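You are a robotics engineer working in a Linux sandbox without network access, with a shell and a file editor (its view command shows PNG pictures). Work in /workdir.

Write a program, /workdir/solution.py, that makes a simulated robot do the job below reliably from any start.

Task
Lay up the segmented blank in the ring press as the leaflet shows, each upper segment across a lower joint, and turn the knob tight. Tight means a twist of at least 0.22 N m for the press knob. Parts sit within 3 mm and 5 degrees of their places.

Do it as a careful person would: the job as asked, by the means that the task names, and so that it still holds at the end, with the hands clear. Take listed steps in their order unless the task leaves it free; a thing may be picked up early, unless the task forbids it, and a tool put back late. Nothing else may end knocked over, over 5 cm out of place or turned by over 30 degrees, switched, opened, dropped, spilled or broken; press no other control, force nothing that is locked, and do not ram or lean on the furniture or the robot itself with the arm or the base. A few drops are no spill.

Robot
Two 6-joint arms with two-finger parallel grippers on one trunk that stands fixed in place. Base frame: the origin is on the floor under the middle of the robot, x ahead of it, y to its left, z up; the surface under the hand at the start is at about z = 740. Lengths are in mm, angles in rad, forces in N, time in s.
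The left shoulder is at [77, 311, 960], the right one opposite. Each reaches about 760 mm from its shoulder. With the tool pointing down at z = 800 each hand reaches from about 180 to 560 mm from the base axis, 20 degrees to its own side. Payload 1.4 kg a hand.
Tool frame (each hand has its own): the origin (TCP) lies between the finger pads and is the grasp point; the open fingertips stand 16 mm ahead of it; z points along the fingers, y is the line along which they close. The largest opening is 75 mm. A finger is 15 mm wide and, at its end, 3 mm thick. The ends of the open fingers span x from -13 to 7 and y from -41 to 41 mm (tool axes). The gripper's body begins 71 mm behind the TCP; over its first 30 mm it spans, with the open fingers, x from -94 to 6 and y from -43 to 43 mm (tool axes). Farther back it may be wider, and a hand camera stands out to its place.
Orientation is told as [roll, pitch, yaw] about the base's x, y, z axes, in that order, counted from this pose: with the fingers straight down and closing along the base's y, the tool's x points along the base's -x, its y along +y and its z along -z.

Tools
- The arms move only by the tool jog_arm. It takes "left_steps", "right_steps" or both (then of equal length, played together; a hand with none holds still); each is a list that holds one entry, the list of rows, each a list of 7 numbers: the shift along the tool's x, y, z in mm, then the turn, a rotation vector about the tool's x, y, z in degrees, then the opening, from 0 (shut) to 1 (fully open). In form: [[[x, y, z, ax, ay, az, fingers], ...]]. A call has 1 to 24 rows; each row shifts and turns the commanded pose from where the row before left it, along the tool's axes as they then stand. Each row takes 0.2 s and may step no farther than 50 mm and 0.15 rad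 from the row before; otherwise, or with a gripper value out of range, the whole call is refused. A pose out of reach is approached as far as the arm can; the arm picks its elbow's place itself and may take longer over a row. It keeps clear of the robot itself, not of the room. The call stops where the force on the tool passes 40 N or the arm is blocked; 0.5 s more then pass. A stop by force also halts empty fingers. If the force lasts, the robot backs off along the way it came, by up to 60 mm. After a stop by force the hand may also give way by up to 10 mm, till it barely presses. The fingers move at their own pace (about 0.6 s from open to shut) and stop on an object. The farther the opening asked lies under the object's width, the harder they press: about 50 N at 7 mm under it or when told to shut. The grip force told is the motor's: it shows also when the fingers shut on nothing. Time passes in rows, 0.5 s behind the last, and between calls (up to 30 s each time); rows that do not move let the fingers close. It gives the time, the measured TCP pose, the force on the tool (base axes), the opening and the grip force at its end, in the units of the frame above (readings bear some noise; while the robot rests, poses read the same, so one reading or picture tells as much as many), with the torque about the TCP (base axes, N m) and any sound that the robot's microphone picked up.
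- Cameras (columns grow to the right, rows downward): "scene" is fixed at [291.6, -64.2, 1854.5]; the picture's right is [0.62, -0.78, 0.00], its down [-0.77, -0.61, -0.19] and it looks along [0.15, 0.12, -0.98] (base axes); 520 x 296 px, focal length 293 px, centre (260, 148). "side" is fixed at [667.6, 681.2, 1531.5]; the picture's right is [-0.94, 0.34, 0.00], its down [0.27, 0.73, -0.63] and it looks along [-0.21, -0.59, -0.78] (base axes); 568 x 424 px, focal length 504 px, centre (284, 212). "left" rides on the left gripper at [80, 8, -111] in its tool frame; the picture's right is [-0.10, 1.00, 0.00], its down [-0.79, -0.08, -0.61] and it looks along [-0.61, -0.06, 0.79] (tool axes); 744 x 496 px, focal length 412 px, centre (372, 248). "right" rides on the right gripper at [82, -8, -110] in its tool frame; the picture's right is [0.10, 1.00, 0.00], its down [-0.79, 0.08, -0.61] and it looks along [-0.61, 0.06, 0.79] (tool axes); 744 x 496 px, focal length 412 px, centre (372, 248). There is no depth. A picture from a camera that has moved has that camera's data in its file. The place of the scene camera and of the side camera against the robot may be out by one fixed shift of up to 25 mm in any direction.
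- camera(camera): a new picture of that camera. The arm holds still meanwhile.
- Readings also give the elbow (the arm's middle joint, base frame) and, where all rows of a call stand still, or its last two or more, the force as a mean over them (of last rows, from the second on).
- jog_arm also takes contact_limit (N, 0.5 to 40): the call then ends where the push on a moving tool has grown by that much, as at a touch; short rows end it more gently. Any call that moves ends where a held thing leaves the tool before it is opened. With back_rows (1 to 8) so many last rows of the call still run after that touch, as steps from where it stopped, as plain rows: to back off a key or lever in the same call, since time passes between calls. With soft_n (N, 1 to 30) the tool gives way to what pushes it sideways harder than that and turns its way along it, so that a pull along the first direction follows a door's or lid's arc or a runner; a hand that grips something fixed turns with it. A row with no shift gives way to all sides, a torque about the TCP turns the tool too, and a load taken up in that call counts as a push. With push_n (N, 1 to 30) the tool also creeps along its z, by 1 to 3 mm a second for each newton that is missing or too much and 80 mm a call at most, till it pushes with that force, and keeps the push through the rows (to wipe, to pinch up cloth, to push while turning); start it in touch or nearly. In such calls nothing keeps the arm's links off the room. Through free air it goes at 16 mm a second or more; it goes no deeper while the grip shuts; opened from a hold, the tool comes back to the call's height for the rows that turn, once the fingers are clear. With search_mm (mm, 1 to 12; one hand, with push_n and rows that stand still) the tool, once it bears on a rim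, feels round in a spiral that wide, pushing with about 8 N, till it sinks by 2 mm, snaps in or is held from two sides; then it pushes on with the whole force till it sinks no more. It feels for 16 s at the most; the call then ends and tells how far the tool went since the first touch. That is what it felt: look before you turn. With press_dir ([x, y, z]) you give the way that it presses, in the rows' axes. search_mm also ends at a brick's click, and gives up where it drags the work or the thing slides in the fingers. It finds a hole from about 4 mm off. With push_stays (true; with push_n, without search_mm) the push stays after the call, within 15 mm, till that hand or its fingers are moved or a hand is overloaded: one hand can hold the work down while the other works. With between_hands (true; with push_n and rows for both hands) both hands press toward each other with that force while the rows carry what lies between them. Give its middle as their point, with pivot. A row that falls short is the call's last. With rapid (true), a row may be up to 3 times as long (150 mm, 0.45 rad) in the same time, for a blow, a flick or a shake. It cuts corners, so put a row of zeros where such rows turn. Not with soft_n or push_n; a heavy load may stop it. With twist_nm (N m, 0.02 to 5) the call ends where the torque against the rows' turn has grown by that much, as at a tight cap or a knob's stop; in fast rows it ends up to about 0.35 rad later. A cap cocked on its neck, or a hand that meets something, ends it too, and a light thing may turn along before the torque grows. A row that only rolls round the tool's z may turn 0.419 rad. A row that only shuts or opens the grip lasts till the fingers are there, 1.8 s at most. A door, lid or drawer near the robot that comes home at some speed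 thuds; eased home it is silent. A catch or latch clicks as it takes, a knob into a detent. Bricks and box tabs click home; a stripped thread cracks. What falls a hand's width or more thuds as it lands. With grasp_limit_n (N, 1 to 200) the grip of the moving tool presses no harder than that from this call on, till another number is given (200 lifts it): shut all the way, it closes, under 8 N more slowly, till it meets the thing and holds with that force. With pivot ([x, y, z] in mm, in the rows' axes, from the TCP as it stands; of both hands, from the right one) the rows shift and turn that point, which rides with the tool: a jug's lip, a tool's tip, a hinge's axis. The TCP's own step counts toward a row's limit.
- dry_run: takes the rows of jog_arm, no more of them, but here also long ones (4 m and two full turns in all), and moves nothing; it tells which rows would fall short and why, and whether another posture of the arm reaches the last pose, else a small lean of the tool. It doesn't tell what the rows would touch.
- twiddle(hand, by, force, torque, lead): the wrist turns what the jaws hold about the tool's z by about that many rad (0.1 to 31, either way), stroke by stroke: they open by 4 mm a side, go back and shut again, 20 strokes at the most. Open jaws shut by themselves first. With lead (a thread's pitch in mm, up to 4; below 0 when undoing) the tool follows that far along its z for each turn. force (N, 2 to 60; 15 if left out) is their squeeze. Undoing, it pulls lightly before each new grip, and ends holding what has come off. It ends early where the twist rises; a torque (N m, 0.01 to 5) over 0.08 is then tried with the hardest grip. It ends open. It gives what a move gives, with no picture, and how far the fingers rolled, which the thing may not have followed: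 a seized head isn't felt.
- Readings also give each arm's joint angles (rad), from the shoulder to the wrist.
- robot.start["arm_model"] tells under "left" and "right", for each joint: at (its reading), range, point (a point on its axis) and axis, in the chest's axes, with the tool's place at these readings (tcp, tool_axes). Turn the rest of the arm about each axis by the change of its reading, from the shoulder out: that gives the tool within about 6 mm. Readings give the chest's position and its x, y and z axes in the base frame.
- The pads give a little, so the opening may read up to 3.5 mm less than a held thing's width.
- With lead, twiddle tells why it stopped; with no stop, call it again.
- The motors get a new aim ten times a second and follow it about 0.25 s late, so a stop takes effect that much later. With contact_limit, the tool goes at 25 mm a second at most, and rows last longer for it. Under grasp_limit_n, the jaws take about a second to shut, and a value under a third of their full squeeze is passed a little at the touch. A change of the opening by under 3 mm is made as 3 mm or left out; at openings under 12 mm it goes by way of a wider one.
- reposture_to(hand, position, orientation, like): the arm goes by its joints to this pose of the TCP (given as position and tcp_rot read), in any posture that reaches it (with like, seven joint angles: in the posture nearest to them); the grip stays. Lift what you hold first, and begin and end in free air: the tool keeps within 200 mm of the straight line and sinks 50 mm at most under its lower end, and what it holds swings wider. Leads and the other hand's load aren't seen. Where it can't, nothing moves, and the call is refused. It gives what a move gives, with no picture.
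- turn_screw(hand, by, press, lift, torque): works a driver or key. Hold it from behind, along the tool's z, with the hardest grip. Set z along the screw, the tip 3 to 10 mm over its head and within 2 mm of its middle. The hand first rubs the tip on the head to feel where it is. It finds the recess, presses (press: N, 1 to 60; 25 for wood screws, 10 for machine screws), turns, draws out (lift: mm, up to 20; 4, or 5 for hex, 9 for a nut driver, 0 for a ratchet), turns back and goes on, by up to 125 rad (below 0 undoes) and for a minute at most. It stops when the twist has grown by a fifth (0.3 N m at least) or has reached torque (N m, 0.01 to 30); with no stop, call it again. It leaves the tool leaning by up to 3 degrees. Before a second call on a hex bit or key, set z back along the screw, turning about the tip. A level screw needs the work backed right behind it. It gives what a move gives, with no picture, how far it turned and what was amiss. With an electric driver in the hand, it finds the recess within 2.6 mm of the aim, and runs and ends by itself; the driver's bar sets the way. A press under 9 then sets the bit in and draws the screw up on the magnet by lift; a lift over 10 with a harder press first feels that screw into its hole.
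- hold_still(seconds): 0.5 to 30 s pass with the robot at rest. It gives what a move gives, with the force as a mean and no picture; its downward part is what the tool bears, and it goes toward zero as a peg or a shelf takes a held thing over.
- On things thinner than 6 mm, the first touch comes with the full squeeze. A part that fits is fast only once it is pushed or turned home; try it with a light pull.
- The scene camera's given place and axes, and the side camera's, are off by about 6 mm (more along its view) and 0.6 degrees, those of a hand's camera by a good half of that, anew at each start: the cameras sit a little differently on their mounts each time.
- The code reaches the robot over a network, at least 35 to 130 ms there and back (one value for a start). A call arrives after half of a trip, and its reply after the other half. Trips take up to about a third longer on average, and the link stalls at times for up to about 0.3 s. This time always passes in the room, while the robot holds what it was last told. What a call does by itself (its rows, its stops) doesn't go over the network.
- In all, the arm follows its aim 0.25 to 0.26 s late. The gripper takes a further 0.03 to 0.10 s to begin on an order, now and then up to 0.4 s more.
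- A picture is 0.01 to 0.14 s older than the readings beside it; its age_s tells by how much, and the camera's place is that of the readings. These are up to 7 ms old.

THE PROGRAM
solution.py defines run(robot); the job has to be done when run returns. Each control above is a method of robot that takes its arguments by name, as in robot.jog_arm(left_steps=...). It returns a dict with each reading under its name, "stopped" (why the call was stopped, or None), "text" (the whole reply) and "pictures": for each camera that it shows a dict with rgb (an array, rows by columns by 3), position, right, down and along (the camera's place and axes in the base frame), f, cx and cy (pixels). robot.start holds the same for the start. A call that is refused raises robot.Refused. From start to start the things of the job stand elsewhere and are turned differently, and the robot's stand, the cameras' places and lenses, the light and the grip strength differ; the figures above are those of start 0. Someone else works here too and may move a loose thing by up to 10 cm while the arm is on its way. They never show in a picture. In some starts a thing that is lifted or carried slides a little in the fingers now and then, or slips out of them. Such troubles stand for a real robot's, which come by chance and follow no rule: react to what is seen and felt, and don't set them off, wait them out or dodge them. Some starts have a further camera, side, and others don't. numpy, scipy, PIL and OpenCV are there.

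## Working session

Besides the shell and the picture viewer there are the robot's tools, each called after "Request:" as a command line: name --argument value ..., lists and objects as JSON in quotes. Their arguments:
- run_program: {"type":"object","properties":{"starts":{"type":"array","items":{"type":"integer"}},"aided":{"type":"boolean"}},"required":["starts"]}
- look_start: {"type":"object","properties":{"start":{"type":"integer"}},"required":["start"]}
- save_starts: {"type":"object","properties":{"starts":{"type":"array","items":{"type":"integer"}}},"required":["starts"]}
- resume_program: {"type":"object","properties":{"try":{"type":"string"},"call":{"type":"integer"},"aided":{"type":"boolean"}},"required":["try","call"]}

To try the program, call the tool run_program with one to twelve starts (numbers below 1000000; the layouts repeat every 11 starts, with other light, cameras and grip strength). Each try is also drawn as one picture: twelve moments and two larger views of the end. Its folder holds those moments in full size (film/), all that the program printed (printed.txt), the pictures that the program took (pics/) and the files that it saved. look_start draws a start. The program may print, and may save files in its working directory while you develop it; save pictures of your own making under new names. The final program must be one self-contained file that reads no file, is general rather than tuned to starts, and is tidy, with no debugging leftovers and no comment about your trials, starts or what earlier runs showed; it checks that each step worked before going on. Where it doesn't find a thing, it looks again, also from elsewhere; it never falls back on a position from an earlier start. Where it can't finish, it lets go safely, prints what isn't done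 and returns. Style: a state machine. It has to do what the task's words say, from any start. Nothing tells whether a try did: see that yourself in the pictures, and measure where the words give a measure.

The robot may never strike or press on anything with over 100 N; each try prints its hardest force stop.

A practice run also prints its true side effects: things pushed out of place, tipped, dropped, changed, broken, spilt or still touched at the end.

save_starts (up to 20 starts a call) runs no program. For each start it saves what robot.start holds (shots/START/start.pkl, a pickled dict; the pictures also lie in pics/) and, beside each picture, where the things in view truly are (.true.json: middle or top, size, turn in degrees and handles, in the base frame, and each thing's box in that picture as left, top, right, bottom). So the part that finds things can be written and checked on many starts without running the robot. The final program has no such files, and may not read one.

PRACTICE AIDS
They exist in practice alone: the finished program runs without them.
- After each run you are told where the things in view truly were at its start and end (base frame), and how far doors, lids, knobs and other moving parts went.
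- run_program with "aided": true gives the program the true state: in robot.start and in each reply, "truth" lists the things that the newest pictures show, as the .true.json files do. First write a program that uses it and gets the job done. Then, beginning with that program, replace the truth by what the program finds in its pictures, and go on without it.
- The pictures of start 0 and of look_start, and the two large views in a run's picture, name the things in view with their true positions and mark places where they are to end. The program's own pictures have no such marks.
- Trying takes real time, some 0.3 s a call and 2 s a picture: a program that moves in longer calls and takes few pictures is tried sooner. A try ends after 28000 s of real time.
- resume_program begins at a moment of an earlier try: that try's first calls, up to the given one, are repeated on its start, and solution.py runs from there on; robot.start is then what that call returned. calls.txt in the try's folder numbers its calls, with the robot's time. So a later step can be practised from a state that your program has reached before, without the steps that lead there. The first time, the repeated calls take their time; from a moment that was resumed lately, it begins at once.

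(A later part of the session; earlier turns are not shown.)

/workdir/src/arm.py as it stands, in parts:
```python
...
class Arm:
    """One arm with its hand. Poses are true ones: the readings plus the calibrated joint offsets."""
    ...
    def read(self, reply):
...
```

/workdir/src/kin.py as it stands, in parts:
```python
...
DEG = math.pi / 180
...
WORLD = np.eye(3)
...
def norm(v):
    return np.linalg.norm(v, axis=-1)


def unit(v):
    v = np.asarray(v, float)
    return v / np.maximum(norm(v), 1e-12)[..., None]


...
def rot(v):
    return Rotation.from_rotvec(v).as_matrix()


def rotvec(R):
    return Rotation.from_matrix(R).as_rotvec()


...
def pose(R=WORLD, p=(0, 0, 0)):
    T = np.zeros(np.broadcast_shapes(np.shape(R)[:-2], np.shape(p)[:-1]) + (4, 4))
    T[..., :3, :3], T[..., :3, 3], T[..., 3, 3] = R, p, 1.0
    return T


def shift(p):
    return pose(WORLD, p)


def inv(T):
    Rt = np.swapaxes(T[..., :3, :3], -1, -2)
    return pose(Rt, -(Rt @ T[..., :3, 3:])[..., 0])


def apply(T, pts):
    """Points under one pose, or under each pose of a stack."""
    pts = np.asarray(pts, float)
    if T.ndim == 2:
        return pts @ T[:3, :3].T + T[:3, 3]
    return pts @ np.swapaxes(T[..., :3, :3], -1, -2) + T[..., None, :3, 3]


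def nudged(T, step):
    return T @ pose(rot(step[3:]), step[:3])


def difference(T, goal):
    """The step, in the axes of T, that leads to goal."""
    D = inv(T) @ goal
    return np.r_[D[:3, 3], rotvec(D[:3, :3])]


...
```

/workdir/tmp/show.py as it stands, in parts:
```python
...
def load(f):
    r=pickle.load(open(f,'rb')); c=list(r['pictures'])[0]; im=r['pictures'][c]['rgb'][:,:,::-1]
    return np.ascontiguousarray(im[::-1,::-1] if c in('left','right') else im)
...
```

View /workdir/tmp/m.png

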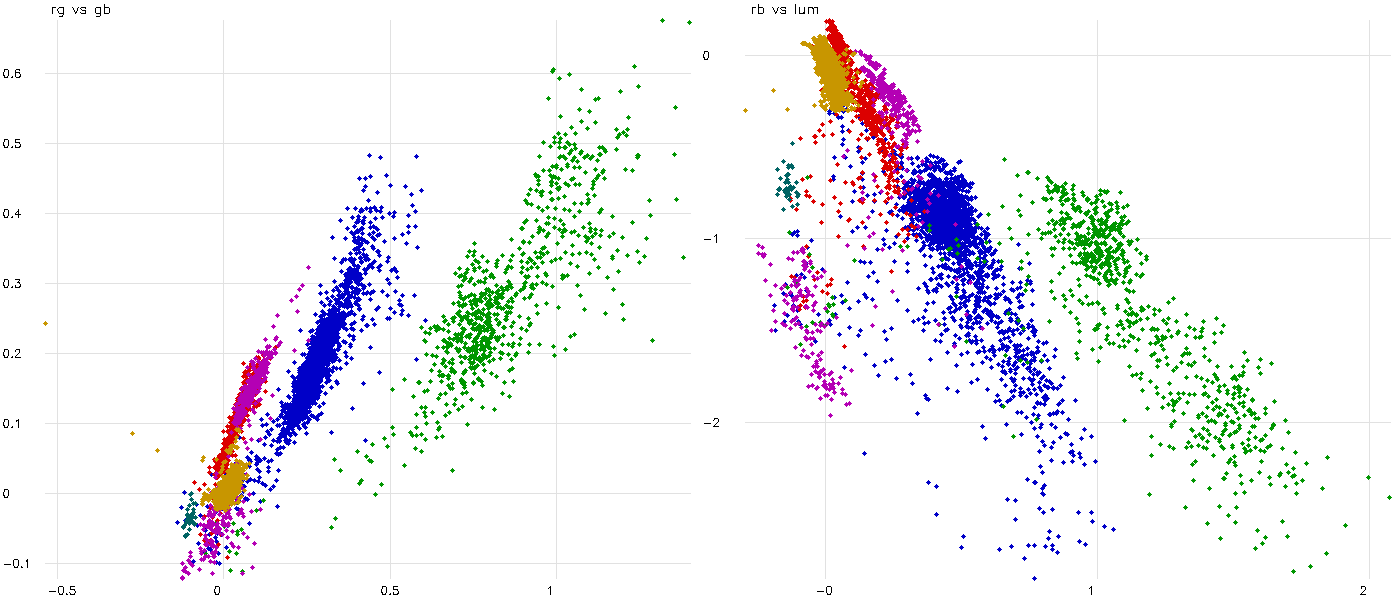

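```bash
cd /workdir && cat > src/vis.py <<'E'


# --------------------------------------------------------------------------- bodies

class Solid:
    """A convex body: the points p with normals @ p <= limits."""

    def __init__(self, corners):
        self.corners = np.asarray(corners, float)
        planes = np.unique(np.round(ConvexHull(self.corners).equations, 5), axis=0)
        self.normals, self.limits = planes[:, :3], -planes[:, 3]

    def hides(self, eye, pts, grow):
        room = self.limits + grow - self.normals @ eye
        rate = (pts - eye) @ self.normals.T
        t = room / np.where(np.abs(rate) < 1e-9, 1e-9, rate)
        enter = np.where(rate < 0, t, 0.0).max(1)
        leave = np.where(rate < 0, 1.0, t).min(1)
        return enter < np.minimum(leave, 1.0)

    def distance(self, pts):
        """At most the true distance; below zero inside."""
        return (pts @ self.normals.T - self.limits).max(-1)


def circle(radius, n, z, turn=0.0):
    a = turn + 2 * math.pi * np.arange(n) / n
    return np.c_[radius * np.cos(a), radius * np.sin(a), np.full(n, float(z))]


def at_height(pts, z):
    return np.c_[pts[:, :2], np.full(len(pts), float(z))]


def loop(pts):
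    return np.stack([pts, np.roll(pts, -1, 0)], 1)


def prism(outline, z0, z1):
    return Solid(np.r_[at_height(outline, z0), at_height(outline, z1)])


def box(x, y, z):
    return Solid(list(itertools.product(x, y, z)))


class Shape:
    """Solids, sharp edges, and upright cylinders (x, y, radius, z0, z1) whose outline depends on the view."""

    def __init__(self, solids, edges, cylinders=()):
        self.solids, self.edges, self.cylinders = solids, np.concatenate(edges), cylinders
        rims = [circle(r, 8, z) + [x, y, 0] for x, y, r, z0, z1 in cylinders for z in np.arange(z1, z0, -6.0)]
        lines = [np.linspace(a, b, int(norm(b - a) / 7) + 2) for a, b in self.edges]
        dots = np.concatenate(rims + lines)
        self.dots = dots[np.unique(np.round(dots / 4.0), axis=0, return_index=True)[1]]
        self.corners = np.concatenate([s.corners for s in solids]) if solids else self.dots
        self.middle = (self.corners.min(0) + self.corners.max(0)) / 2
        self.radius = norm(self.corners - self.middle).max()

    def outline(self, eye):
        edges = [self.edges]
        for x, y, radius, z0, z1 in self.cylinders:
            spread = math.acos(min(1.0, radius / max(math.hypot(eye[0] - x, eye[1] - y), 1e-6)))
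            for a in math.atan2(eye[1] - y, eye[0] - x) + np.array([-spread, spread]):
                edges.append([[(x + radius * math.cos(a), y + radius * math.sin(a), z) for z in (z0, z1)]])
        return np.concatenate(edges)


def hidden(eye, pts, bodies):
    """Which points lie behind any of the bodies, given as (solids, pose, growth)."""
    out = np.zeros(len(pts), bool)
    for solids, T, grow in bodies:
        Ti = inv(T)
        e, p = apply(Ti, eye), apply(Ti, pts)
        for s in solids:
            out |= s.hides(e, p, grow)
    return out


# --------------------------------------------------------------------------- poses from picture edges

class View:
    """A picture with its camera's pose T (x right, y down, z along)."""
    BINS = 8

    def __init__(self, picture, T, blockers=()):
        self.T, self.blockers = T, list(blockers)
        self.f = picture["f"]
        self.centre = np.array([picture["cx"], picture["cy"]]) - 0.5
        self.smooth = cv2.GaussianBlur(np.asarray(picture["rgb"], np.float32), (0, 0), 0.7)
        self.size = np.array(self.smooth.shape[1::-1])
        self.shades = np.sqrt(self.smooth + 8.0) * 22.0
        self.maps = None

    @property
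    def eye(self):
        return self.T[:3, 3]

    def pixels(self, cam_pts):
        return cam_pts[..., :2] / np.maximum(cam_pts[..., 2:], 1e-3) * self.f + self.centre

    def project(self, pts):
        return self.pixels(apply(inv(self.T), pts))

    def rays(self, uv):
        d = (np.asarray(uv, float) - self.centre) / self.f
        return np.concatenate([d, np.ones(d.shape[:-1] + (1,))], -1) @ self.T[:3, :3].T

    def on_plane(self, uv, z):
        d = self.rays(uv)
        return self.eye + d * ((z - self.eye[2]) / np.minimum(d[..., 2:], -1e-3))

    def sees(self, pts, others=()):
        uv = self.project(pts)
        seen = ((uv > 3) & (uv < self.size - 4)).all(-1)
        seen[seen] = ~hidden(self.eye, pts[seen], list(others) + self.blockers)
        return seen

    def mask(self, solids, T, grow=0):
        """The pixels that the solids cover."""
        out = np.zeros(self.size[::-1], np.uint8)
        for s in solids:
            p = apply(inv(self.T) @ T, s.corners)
            if p[:, 2].max() > 10:
                uv = self.pixels(np.c_[p[:, :2], np.maximum(p[:, 2], 5.0)])
                cv2.fillConvexPoly(out, cv2.convexHull(np.round(uv).astype(np.int32)), 1)
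        return cv2.dilate(out, np.ones((2 * grow + 1,) * 2, np.uint8)) > 0

    @staticmethod
    def sample(image, uv):
        flat = np.asarray(uv, np.float32).reshape(len(uv), -1, 2)
        got = cv2.remap(image, flat[..., 0], flat[..., 1], cv2.INTER_LINEAR, borderMode=cv2.BORDER_REPLICATE)
        return got.reshape(np.shape(uv)[:-1] + image.shape[2:])

    def edge_maps(self):
        """For each direction, how much of an edge there is across it near each pixel (0 to 1)."""
        if self.maps is None:
            gx = cv2.Sobel(self.shades, cv2.CV_32F, 1, 0, scale=0.125)
            gy = cv2.Sobel(self.shades, cv2.CV_32F, 0, 1, scale=0.125)
            mean = np.full((1, 3), 1 / 3, np.float32)
            xx, xy, yy = (cv2.transform(m, mean) for m in (gx * gx, gx * gy, gy * gy))
            self.maps = []
            for k in range(self.BINS):
                c, s = math.cos(k * math.pi / self.BINS), math.sin(k * math.pi / self.BINS)
                across = c * c * xx + 2 * c * s * xy + s * s * yy
                g = np.sqrt(np.maximum(across - 3.0 * (xx + yy - across), 0))
                self.maps.append(cv2.dilate(g / (g + 4.0), np.ones((3, 3), np.uint8)))
        return self.maps


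class Outline:
    """Points along those edges of a shape that a view can see."""

    def __init__(self, view, shape, T, others=(), step=4.0):
        C = inv(view.T) @ T
        eye = inv(C)[:3, 3]
        edges = shape.outline(eye)
        ends = apply(C, edges)
        uv = view.pixels(ends)
        length = np.where(ends[:, :, 2].min(1) > 15, np.minimum(norm(uv[:, 1] - uv[:, 0]) / step, 150), 0)
        marks = np.r_[0, np.cumsum(length)]
        at = np.arange(0.5, marks[-1])
        line = np.searchsorted(marks, at) - 1
        along = edges[line, 1] - edges[line, 0]
        pts = edges[line, 0] + along * ((at - marks[line]) / length[line])[:, None]
        keep = ~hidden(eye, pts, [(shape.solids, np.eye(4), -0.12)])
        self.possible = max(int(keep.sum()), 1)
        keep[keep] = view.sees(apply(T, pts[keep]), others)
        self.view, self.pts, self.line, self.along = view, pts[keep], line[keep], unit(along[keep])

    def __len__(self):
        return len(self.pts)

    def seen_at(self, T):
        """Pixels, edge normals in the picture, and camera-frame points."""
        C = inv(self.view.T) @ T
        p = apply(C, self.pts)
        uv = self.view.pixels(p)
        d = unit(self.view.pixels(p + 0.1 * self.along @ C[:3, :3].T) - uv)
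        return uv, np.c_[-d[:, 1], d[:, 0]], p

    def match(self, T, reach):
        """For each point the offset (px) of the likeliest picture edge within reach, and its strength (0 to 1)."""
        uv, normal, _ = self.seen_at(T)
        steps = np.arange(-math.ceil(reach) - 1.0, math.ceil(reach) + 1.25, 0.5)
        side = np.c_[normal[:, 1], -normal[:, 0]]
        spots = uv[:, None, None] + normal[:, None, None] * steps[None, :, None, None]
        spots = spots + side[:, None, None] * np.array([-1.5, 0.0, 1.5])[None, None, :, None]
        profile = self.view.sample(self.view.shades, spots).mean(2)
        g = np.sqrt(((profile[:, 2:] - profile[:, :-2]) ** 2).mean(2))
        a, b, c = g[:, :-2], g[:, 1:-1], g[:, 2:]
        offset = steps[2:-2] + 0.25 * np.clip((a - c) / np.minimum(a - 2 * b + c, -1e-6), -1, 1)
        strength = np.where((b >= a) & (b > c), b * b / (b * b + 10.0), 0.0)
        best = (strength * np.sqrt(b) * np.exp(-1.5 * (offset / reach) ** 2)).argmax(1)
        rows = np.arange(len(uv))
        return offset[rows, best], strength[rows, best]

    def slopes(self, T):
        """How the points move along their normals with a shift and a turn of the shape (its own axes)."""
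        uv, normal, p = self.seen_at(T)
        v = self.view
        g = np.c_[normal * v.f, -((uv - v.centre) * normal).sum(1)] / p[:, 2:]
        g = g @ (v.T[:3, :3].T @ T[:3, :3])
        return np.c_[g, np.cross(self.pts, g)]

    def best_shift(self, T, reach):
        """The shift of the outline by up to reach pixels that meets the most edges, and their mean strength."""
        uv, normal, _ = self.seen_at(T)
        maps, (w, h) = self.view.edge_maps(), self.view.size
        bins = np.round(np.arctan2(normal[:, 1], normal[:, 0]) / math.pi * View.BINS).astype(int) % View.BINS
        total = np.zeros((2 * reach + 1, 2 * reach + 1), np.float32)
        for (u, v), k in zip(np.round(uv).astype(int).tolist(), bins.tolist()):
            u0, u1, v0, v1 = max(u - reach, 0), min(u + reach + 1, w), max(v - reach, 0), min(v + reach + 1, h)
            total[v0 - v + reach:v1 - v + reach, u0 - u + reach:u1 - u + reach] += maps[k][v0:v1, u0:u1]
        v, u = np.unravel_index(total.argmax(), total.shape)
        return np.array([u - reach, v - reach]), total[v, u] / (len(uv) + 4)


class Fit:
    """A pose found from edges: quality is the share of the seen outline that lies on picture edges."""

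    def __init__(self, T, quality=0.0, seen=0.0):
        self.T, self.quality, self.seen = T, quality, seen


def belief(T, spread, axes):
    """Information matrix, in the axes of T, of six standard deviations (mm, degrees) in the given axes."""
    A = np.kron(np.eye(2), axes.T @ T[:3, :3]) / (np.array(spread) * np.repeat([1.0, DEG], 3))[:, None]
    return A.T @ A


def refine(view, shape, T, spread, others=(), axes=WORLD, expected=None, reaches=(6, 4.5, 3, 2.2, 1.6, 1.6)):
    """Fits the pose T of a shape to the picture; spread tells how far from the expected pose it may lie."""
    expected = T if expected is None else expected
    prior = belief(expected, spread, axes)
    for i, reach in enumerate(reaches):
        if i % 2 == 0:
            outline = Outline(view, shape, T, others)
        if len(outline) < 10:
            return Fit(expected)
        offset, strength = outline.match(T, reach)
        J = outline.slopes(T)
        pull, move = difference(T, expected), np.zeros(6)
        for scale in (0.8 * reach, 0.5 * reach, 0.35 * reach):
            w = strength / (1 + ((offset - J @ move) / scale) ** 2) ** 2
            move = np.linalg.solve(J.T @ (J * w[:, None]) + prior, J.T @ (w * offset) + prior @ pull)
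        T = nudged(T, move)
    quality = (strength * np.exp(-0.5 * ((offset - J @ move) / 0.7) ** 2)).sum() / (len(outline) + 3)
    return Fit(T, float(quality), len(outline) / outline.possible)


def search(view, shape, guesses, reach, spread, others=(), axes=WORLD, keep=3):
    """The best fit, starting from each guess shifted across the picture by up to reach pixels."""
    ranked = []
    for guess in guesses:
        outline = Outline(view, shape, guess, others, 7.0)
        if len(outline) >= 6:
            offset, score = outline.best_shift(guess, reach)
            middle = apply(guess, shape.middle)
            ray = unit(view.rays(view.project(middle) + offset))
            ranked.append((score, shift(view.eye + ray * norm(middle - view.eye) - middle) @ guess, guess))
    ranked.sort(key=lambda entry: -entry[0])
    fits = [refine(view, shape, T, spread, others, axes, guess) for _, T, guess in ranked[:keep]]
    return max(fits, key=lambda fit: fit.quality, default=Fit(guesses[0]))
E
cat > src/shapes.py <<'E'


# --------------------------------------------------------------------------- the things of the job

TABLE_Z, MAT_Z = 740.0, 749.0
FLOOR, RIM, ROD_TOP = 11.2, 16.8, 94.0
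RING_RADIUS, THICK, WIDE, LONG = 52.0, 22.0, 28.0, 54.1
MITRE = 22.5 * DEG


def octagon(apothem, z):
    return circle(apothem / math.cos(MITRE), 8, z, MITRE)


def press_shape():
    """Origin under the rod; x points at the middle of a side."""
    outer, trough, island = octagon(88.0, RIM), octagon(66.5, RIM), octagon(37.2, RIM)
    solids = [prism(outer, 0, FLOOR), prism(island, FLOOR - 1, RIM), prism(circle(3.95, 10, 0), FLOOR, ROD_TOP)]
    solids += [prism(np.r_[a, b], FLOOR - 1, RIM) for a, b in zip(loop(outer), loop(trough))]
    edges = [loop(outer), loop(trough), loop(island), loop(at_height(outer, 0)), loop(at_height(trough, FLOOR)),
             loop(at_height(island, FLOOR)), np.stack([outer, at_height(outer, 0)], 1), loop(circle(3.3, 8, ROD_TOP))]
    return Shape(solids, edges, [(0, 0, 3.95, RIM + 2, ROD_TOP - 7)])


def segment_shape(chamfer=0.8):
    """Origin in the middle; x runs along the ring and y outwards."""
    def face(inset, z):
        y = np.array([1, 1, -1, -1]) * (WIDE / 2 - inset)
        half = LONG / 2 - inset / math.cos(MITRE) + (y - WIDE / 2) * math.tan(MITRE)
        return np.c_[half * [1, -1, -1, 1], y, np.full(4, z)]

    h = THICK / 2
    faces = [face(chamfer, h), face(0, h - chamfer), face(0, chamfer - h), face(chamfer, -h)]
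    return Shape([Solid(np.concatenate(faces))], [loop(f) for f in faces] + [np.stack(faces[1:3], 1)])


def plate_shape(radius=65.0, thick=9.0, hub=16.0, top=31.0):
    """Origin in the middle of the underside."""
    disc, boss = circle(radius, 40, 0), circle(hub, 24, 0)
    edges = [loop(disc), loop(circle(radius - 0.3, 40, thick - 0.3)), loop(at_height(boss, thick)),
             loop(circle(hub - 0.4, 24, top - 0.4)), loop(circle(4.6, 12, top - 0.5))]
    return Shape([prism(disc, 0, thick - 0.6), prism(boss, thick - 1, top - 0.8)], edges,
                 [(0, 0, hub, thick + 1, top - 2), (0, 0, radius, 1, thick - 1)])


def knob_shape(mean=17.6, wave=1.5, low=10.0, top=24.0, boss=8.0):
    """Origin under the brass boss; x points at a lobe."""
    def star(inset, z):
        rim = circle(1.0, 60, 0)
        return at_height(rim * (mean - inset + wave * np.cos(np.arange(60) * math.pi / 5))[:, None], z)

    body = star(0.5, 0)
    bars = [prism(body[(np.r_[-3:4, 27:34] + 10 * k) % 60], low + 0.4, top - 0.4) for k in range(3)]
    lobes = [(x, y, 4.5, low + 1.5, top - 1.5) for x, y, _ in circle(mean + wave - 4.5, 6, 0)]
    return Shape(bars + [prism(circle(mean - wave - 0.5, 12, 0), low + 0.4, top - 0.4), prism(circle(boss, 16, 0), 0, low + 1)],
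                 [loop(star(0.4, top - 0.4)), loop(star(0.4, low + 0.4)), loop(circle(boss, 16, 0))],
                 lobes + [(0, 0, boss, 0.5, low - 0.5)])


PRESS, SEGMENT, PLATE, KNOB = press_shape(), segment_shape(), plate_shape(), knob_shape()


# --------------------------------------------------------------------------- the hand, in its tool frame

def finger(side, sections):
    """A piece of a shut finger through sections (z, x of its back, thickness)."""
    return Solid([(x, side * y, z) for z, back, thick in sections for x in (back, 6.5) for y in (0, thick)])


FINGERS = {side: [finger(side, ((16, -6.5, 3), (-11, -30, 7.3))),
                  finger(side, ((-11, -30, 7.3), (-49, -66, 23), (-57, -88, 25), (-68, -88, 25)))] for side in (1, -1)}
PALM = [box((-94, 7), (-44, 44), (-105, -66)), box((-6, 7), (-40, 40), (-68, -56)),
        box((-80, -8), (-36, 36), (-215, -105))]
CAMERA = {side: [box((66, 101), (8 * side - 15, 8 * side + 15), (-136, -101)),
                 box((-8, 70), (8 * side - 5, 8 * side + 5), (-126, -114))] for side in (1, -1)}


def hand_bodies(T, width):
    """The parts of the hand that its camera sees, as (solids, pose)."""
    return [(PALM[:2], T)] + [(FINGERS[s], T @ shift((0, s * width / 2, 0))) for s in (1, -1)]


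def finger_outline(width):
    """The edges of the open fingers that stand out against the room."""
    marks = np.array([(6.15, 0.37, 17.52), (-6.54, -0.4, 14.95), (-48.37, 2.08, -31.78),
                      (6.19, 2.9, 15.45), (6.54, 7.32, -10.87), (6.85, 22.79, -48.54)]) + [0, width / 2, 0]
    ends = marks[[(0, 1), (1, 2), (3, 4), (4, 5), (0, 3)], :]
    ends = ends + (ends[:, ::-1] - ends) * 0.08
    return Shape([], [ends, ends * [1, -1, 1]])
E
cat > src/scene.py <<'E'


# --------------------------------------------------------------------------- what the cameras show

def camera_pose(picture):
    R = np.c_[picture["right"], picture["down"], picture["along"]]
    return pose(rot(rotvec(R)), picture["position"])


def find_mount(arm, picture):
    """The true place of the hand's camera, from the outline of the open fingers."""
    view = View(picture, arm.nominal_mount)
    guesses = [shift(arm.nominal_mount[:3, 2] * depth) for depth in (-8, -4, 0, 4, 8)]
    fit = search(view, finger_outline(arm.width), guesses, 24, (4, 4, 4, 0.3, 0.3, 0.3))
    return Fit(inv(fit.T) @ arm.nominal_mount, fit.quality)


class Colours:
    """Which pixels of a view have the colour of each material."""

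    def __init__(self, view, on_mat):
        logs = np.log(cv2.GaussianBlur(view.smooth, (0, 0), 0.8) + 4)
        tones = np.dstack([logs[..., 0] - logs[..., 1], logs[..., 1] - logs[..., 2], logs[..., 1]])
        grid = np.mgrid[260:720:15, -460:620:15, MAT_Z:MAT_Z + 1].reshape(3, -1).T
        grid = grid[view.sees(grid)]
        samples = view.sample(tones, view.project(grid)) if len(grid) else np.zeros((0, 3))
        mat, table = samples[on_mat(grid, 15)], samples[~on_mat(grid, -15)]
        mat = np.median(mat if len(mat) > 20 else tones[::8, ::8].reshape(-1, 3), axis=0)
        table = table[(table[:, 2] > mat[2] + 0.35) & (np.abs(table[:, :2] - mat[:2] - (0.1, 0.03)) < 0.06).all(1)]
        table = np.median(table, axis=0) if len(table) > 40 else mat + (0.10, 0.03, 0.7)
        red, yellow = tones[..., 0] - table[0], tones[..., 1] - table[1]
        light = tones[..., 2] - mat[2]
        free = ~np.any([view.mask(solids, T, 7) for solids, T, _ in view.blockers], axis=0)
        flat = view.on_plane(np.dstack(np.meshgrid(*map(np.arange, view.size))), MAT_Z)
        padauk = red - 0.5 * yellow > 0.42
        walnut = (red > 0.15) & (red - 0.8 * yellow > 0.04) & ~padauk
        pale = ((yellow - 0.5 * red > 0.035) & (light > -0.3)) | (on_mat(flat, 4) & (light > 0.3))
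        pale &= (red > -0.055) & ~walnut & ~padauk
        black = (light < -0.4) & (red < 0.12) & (red > -0.2)
        self.masks = {"walnut": walnut & free, "padauk": padauk & free, "pale": pale & free, "black": black & free}
        self.view, self.free = view, free

    def blobs(self, material, without, height):
        """Each patch of the material outside the given pixels: its middle at that height and its breadth (mm)."""
        mask = cv2.morphologyEx((self.masks[material] & ~without).astype(np.uint8), cv2.MORPH_OPEN,
                                cv2.getStructuringElement(cv2.MORPH_ELLIPSE, (7, 7)))
        _, _, stats, middles = cv2.connectedComponentsWithStats(mask)
        for area, middle in sorted(zip(stats[1:, cv2.CC_STAT_AREA].tolist(), middles[1:].tolist()), reverse=True):
            spot = self.view.on_plane(middle, height)
            yield spot, math.sqrt(area) * ((spot - self.view.eye) @ self.view.T[:3, 2]) / self.view.f

    def share(self, material, shape, T):
        """How much of the shape's picture has the colour of the material."""
        covered = self.view.mask(shape.solids, T) & self.free
        return (covered & self.masks[material]).sum() / (covered.sum() + 10)
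E
cat > tmp/dev.py <<'E'
import sys,os,pickle,glob,time,json
sys.path.insert(0,'/workdir/tmp')
from plot import panel,grid
def use(*names):
    g=sys._getframe(1).f_globals
    for n in names: exec(compile(open(f'/workdir/src/{n}.py').read(),f'/workdir/src/{n}.py','exec'),g)
import numpy as np,cv2
np.set_printoptions(precision=2,suppress=True,linewidth=200)
def canvas(pic,sc=1,g=1):
    rgb=pic['rgb'] if isinstance(pic,dict) else pic.smooth
    im=(255*(np.asarray(rgb)[:,:,::-1]/255.)**g).astype(np.uint8)
    return cv2.resize(im,None,fx=sc,fy=sc,interpolation=cv2.INTER_CUBIC)
def dots(im,uv,sc=1,col=(0,255,0),r=1):
    for p in np.reshape(uv,(-1,2)):
        if np.abs(p).max()<5000: cv2.circle(im,tuple(int(round(((x+.5)*sc-.5)*16)) for x in p),int(r*16*.8),col,-1,cv2.LINE_AA,4)
def flip(im): return np.ascontiguousarray(im[::-1,::-1])
class Rob:
    def __init__(s,start): s.start=start
def start(n): return pickle.load(open(f'/workdir/shots/{n}/start.pkl','rb'))
def truth(n):
    th={}
    for f in glob.glob(f'/workdir/shots/{n%11}/pics/*.true.json')+glob.glob(f'/workdir/shots/{n%11+11}/pics/*.true.json'):
        for t in json.load(open(f))['things']: th[(t['name'],round(t['centre'][0]/10),round(t['centre'][1]/10))]=t
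    return list(th.values())
E
cat > tmp/t1.py <<'E'
import sys;sys.path.insert(0,'/workdir/tmp')
from dev import *
use('kin','vis','shapes','arm','scene')
print([len(s.dots) for s in (PRESS,SEGMENT,PLATE,KNOB)])
q=[];t=time.time();e=[]
for s in range(20):
    S=start(s)
    for h in ('left','right'):
        A=Arm(Rob(S),h);f=find_mount(A,S['pictures'][h]);q.append(f.quality);e.append(difference(A.nominal_mount,f.T))
print(np.array(q),time.time()-t,np.std(e,0)*[1,1,1,57,57,57])
ims=[]
for s in (0,2,5):
  L=[l for l in pickle.load(open(f'/workdir/runs/008_start{s}/cal.pkl','rb')) if l['tag']=='survey']
  for l in L[1:3]:
    A=Arm(Rob(start(s)),l['hand']);A.mount=find_mount(A,start(s)['pictures'][l['hand']]).T
    T=camera_pose(l['pic'])@inv(A.nominal_mount);v=View(l['pic'],T@A.mount,[(b,P,3.0) for b,P in hand_bodies(T,l['w'])])
    py={0:0,2:146,5:-50}[s]
    t=time.time();C=Colours(v,lambda p,m:(np.abs(p[...,0]-570)<152-m)&(np.abs(p[...,1]-py)<398-m));print(time.time()-t)
    im=canvas(v)
    for k,c in (('walnut',(0,255,255)),('padauk',(255,0,255)),('pale',(0,255,0)),('black',(255,0,0))): im[C.masks[k]]=im[C.masks[k]]*.5+np.array(c)*.5
    im[~C.free]//=2
    ims.append(flip(im))
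grid(ims,2)
E
python3 tmp/t1.py
```

```text
[504, 88, 248, 158]
[0.92 0.92 0.91 0.9  0.88 0.88 0.93 0.86 0.88 0.92 0.91 0.89 0.92 0.9  0.92 0.91 0.89 0.9  0.87 0.87 0.93 0.87 0.89 0.89 0.93 0.91 0.89 0.83 0.9  0.83 0.87 0.84 0.89 0.9  0.9  0.91 0.91 0.88 0.85
 0.88] 1.8476388454437256 [1.98 2.06 3.66 0.17 0.12 0.15]
0.040109872817993164
0.035111427307128906
0.04358506202697754
0.027485132217407227
0.04397988319396973
0.02141118049621582
```

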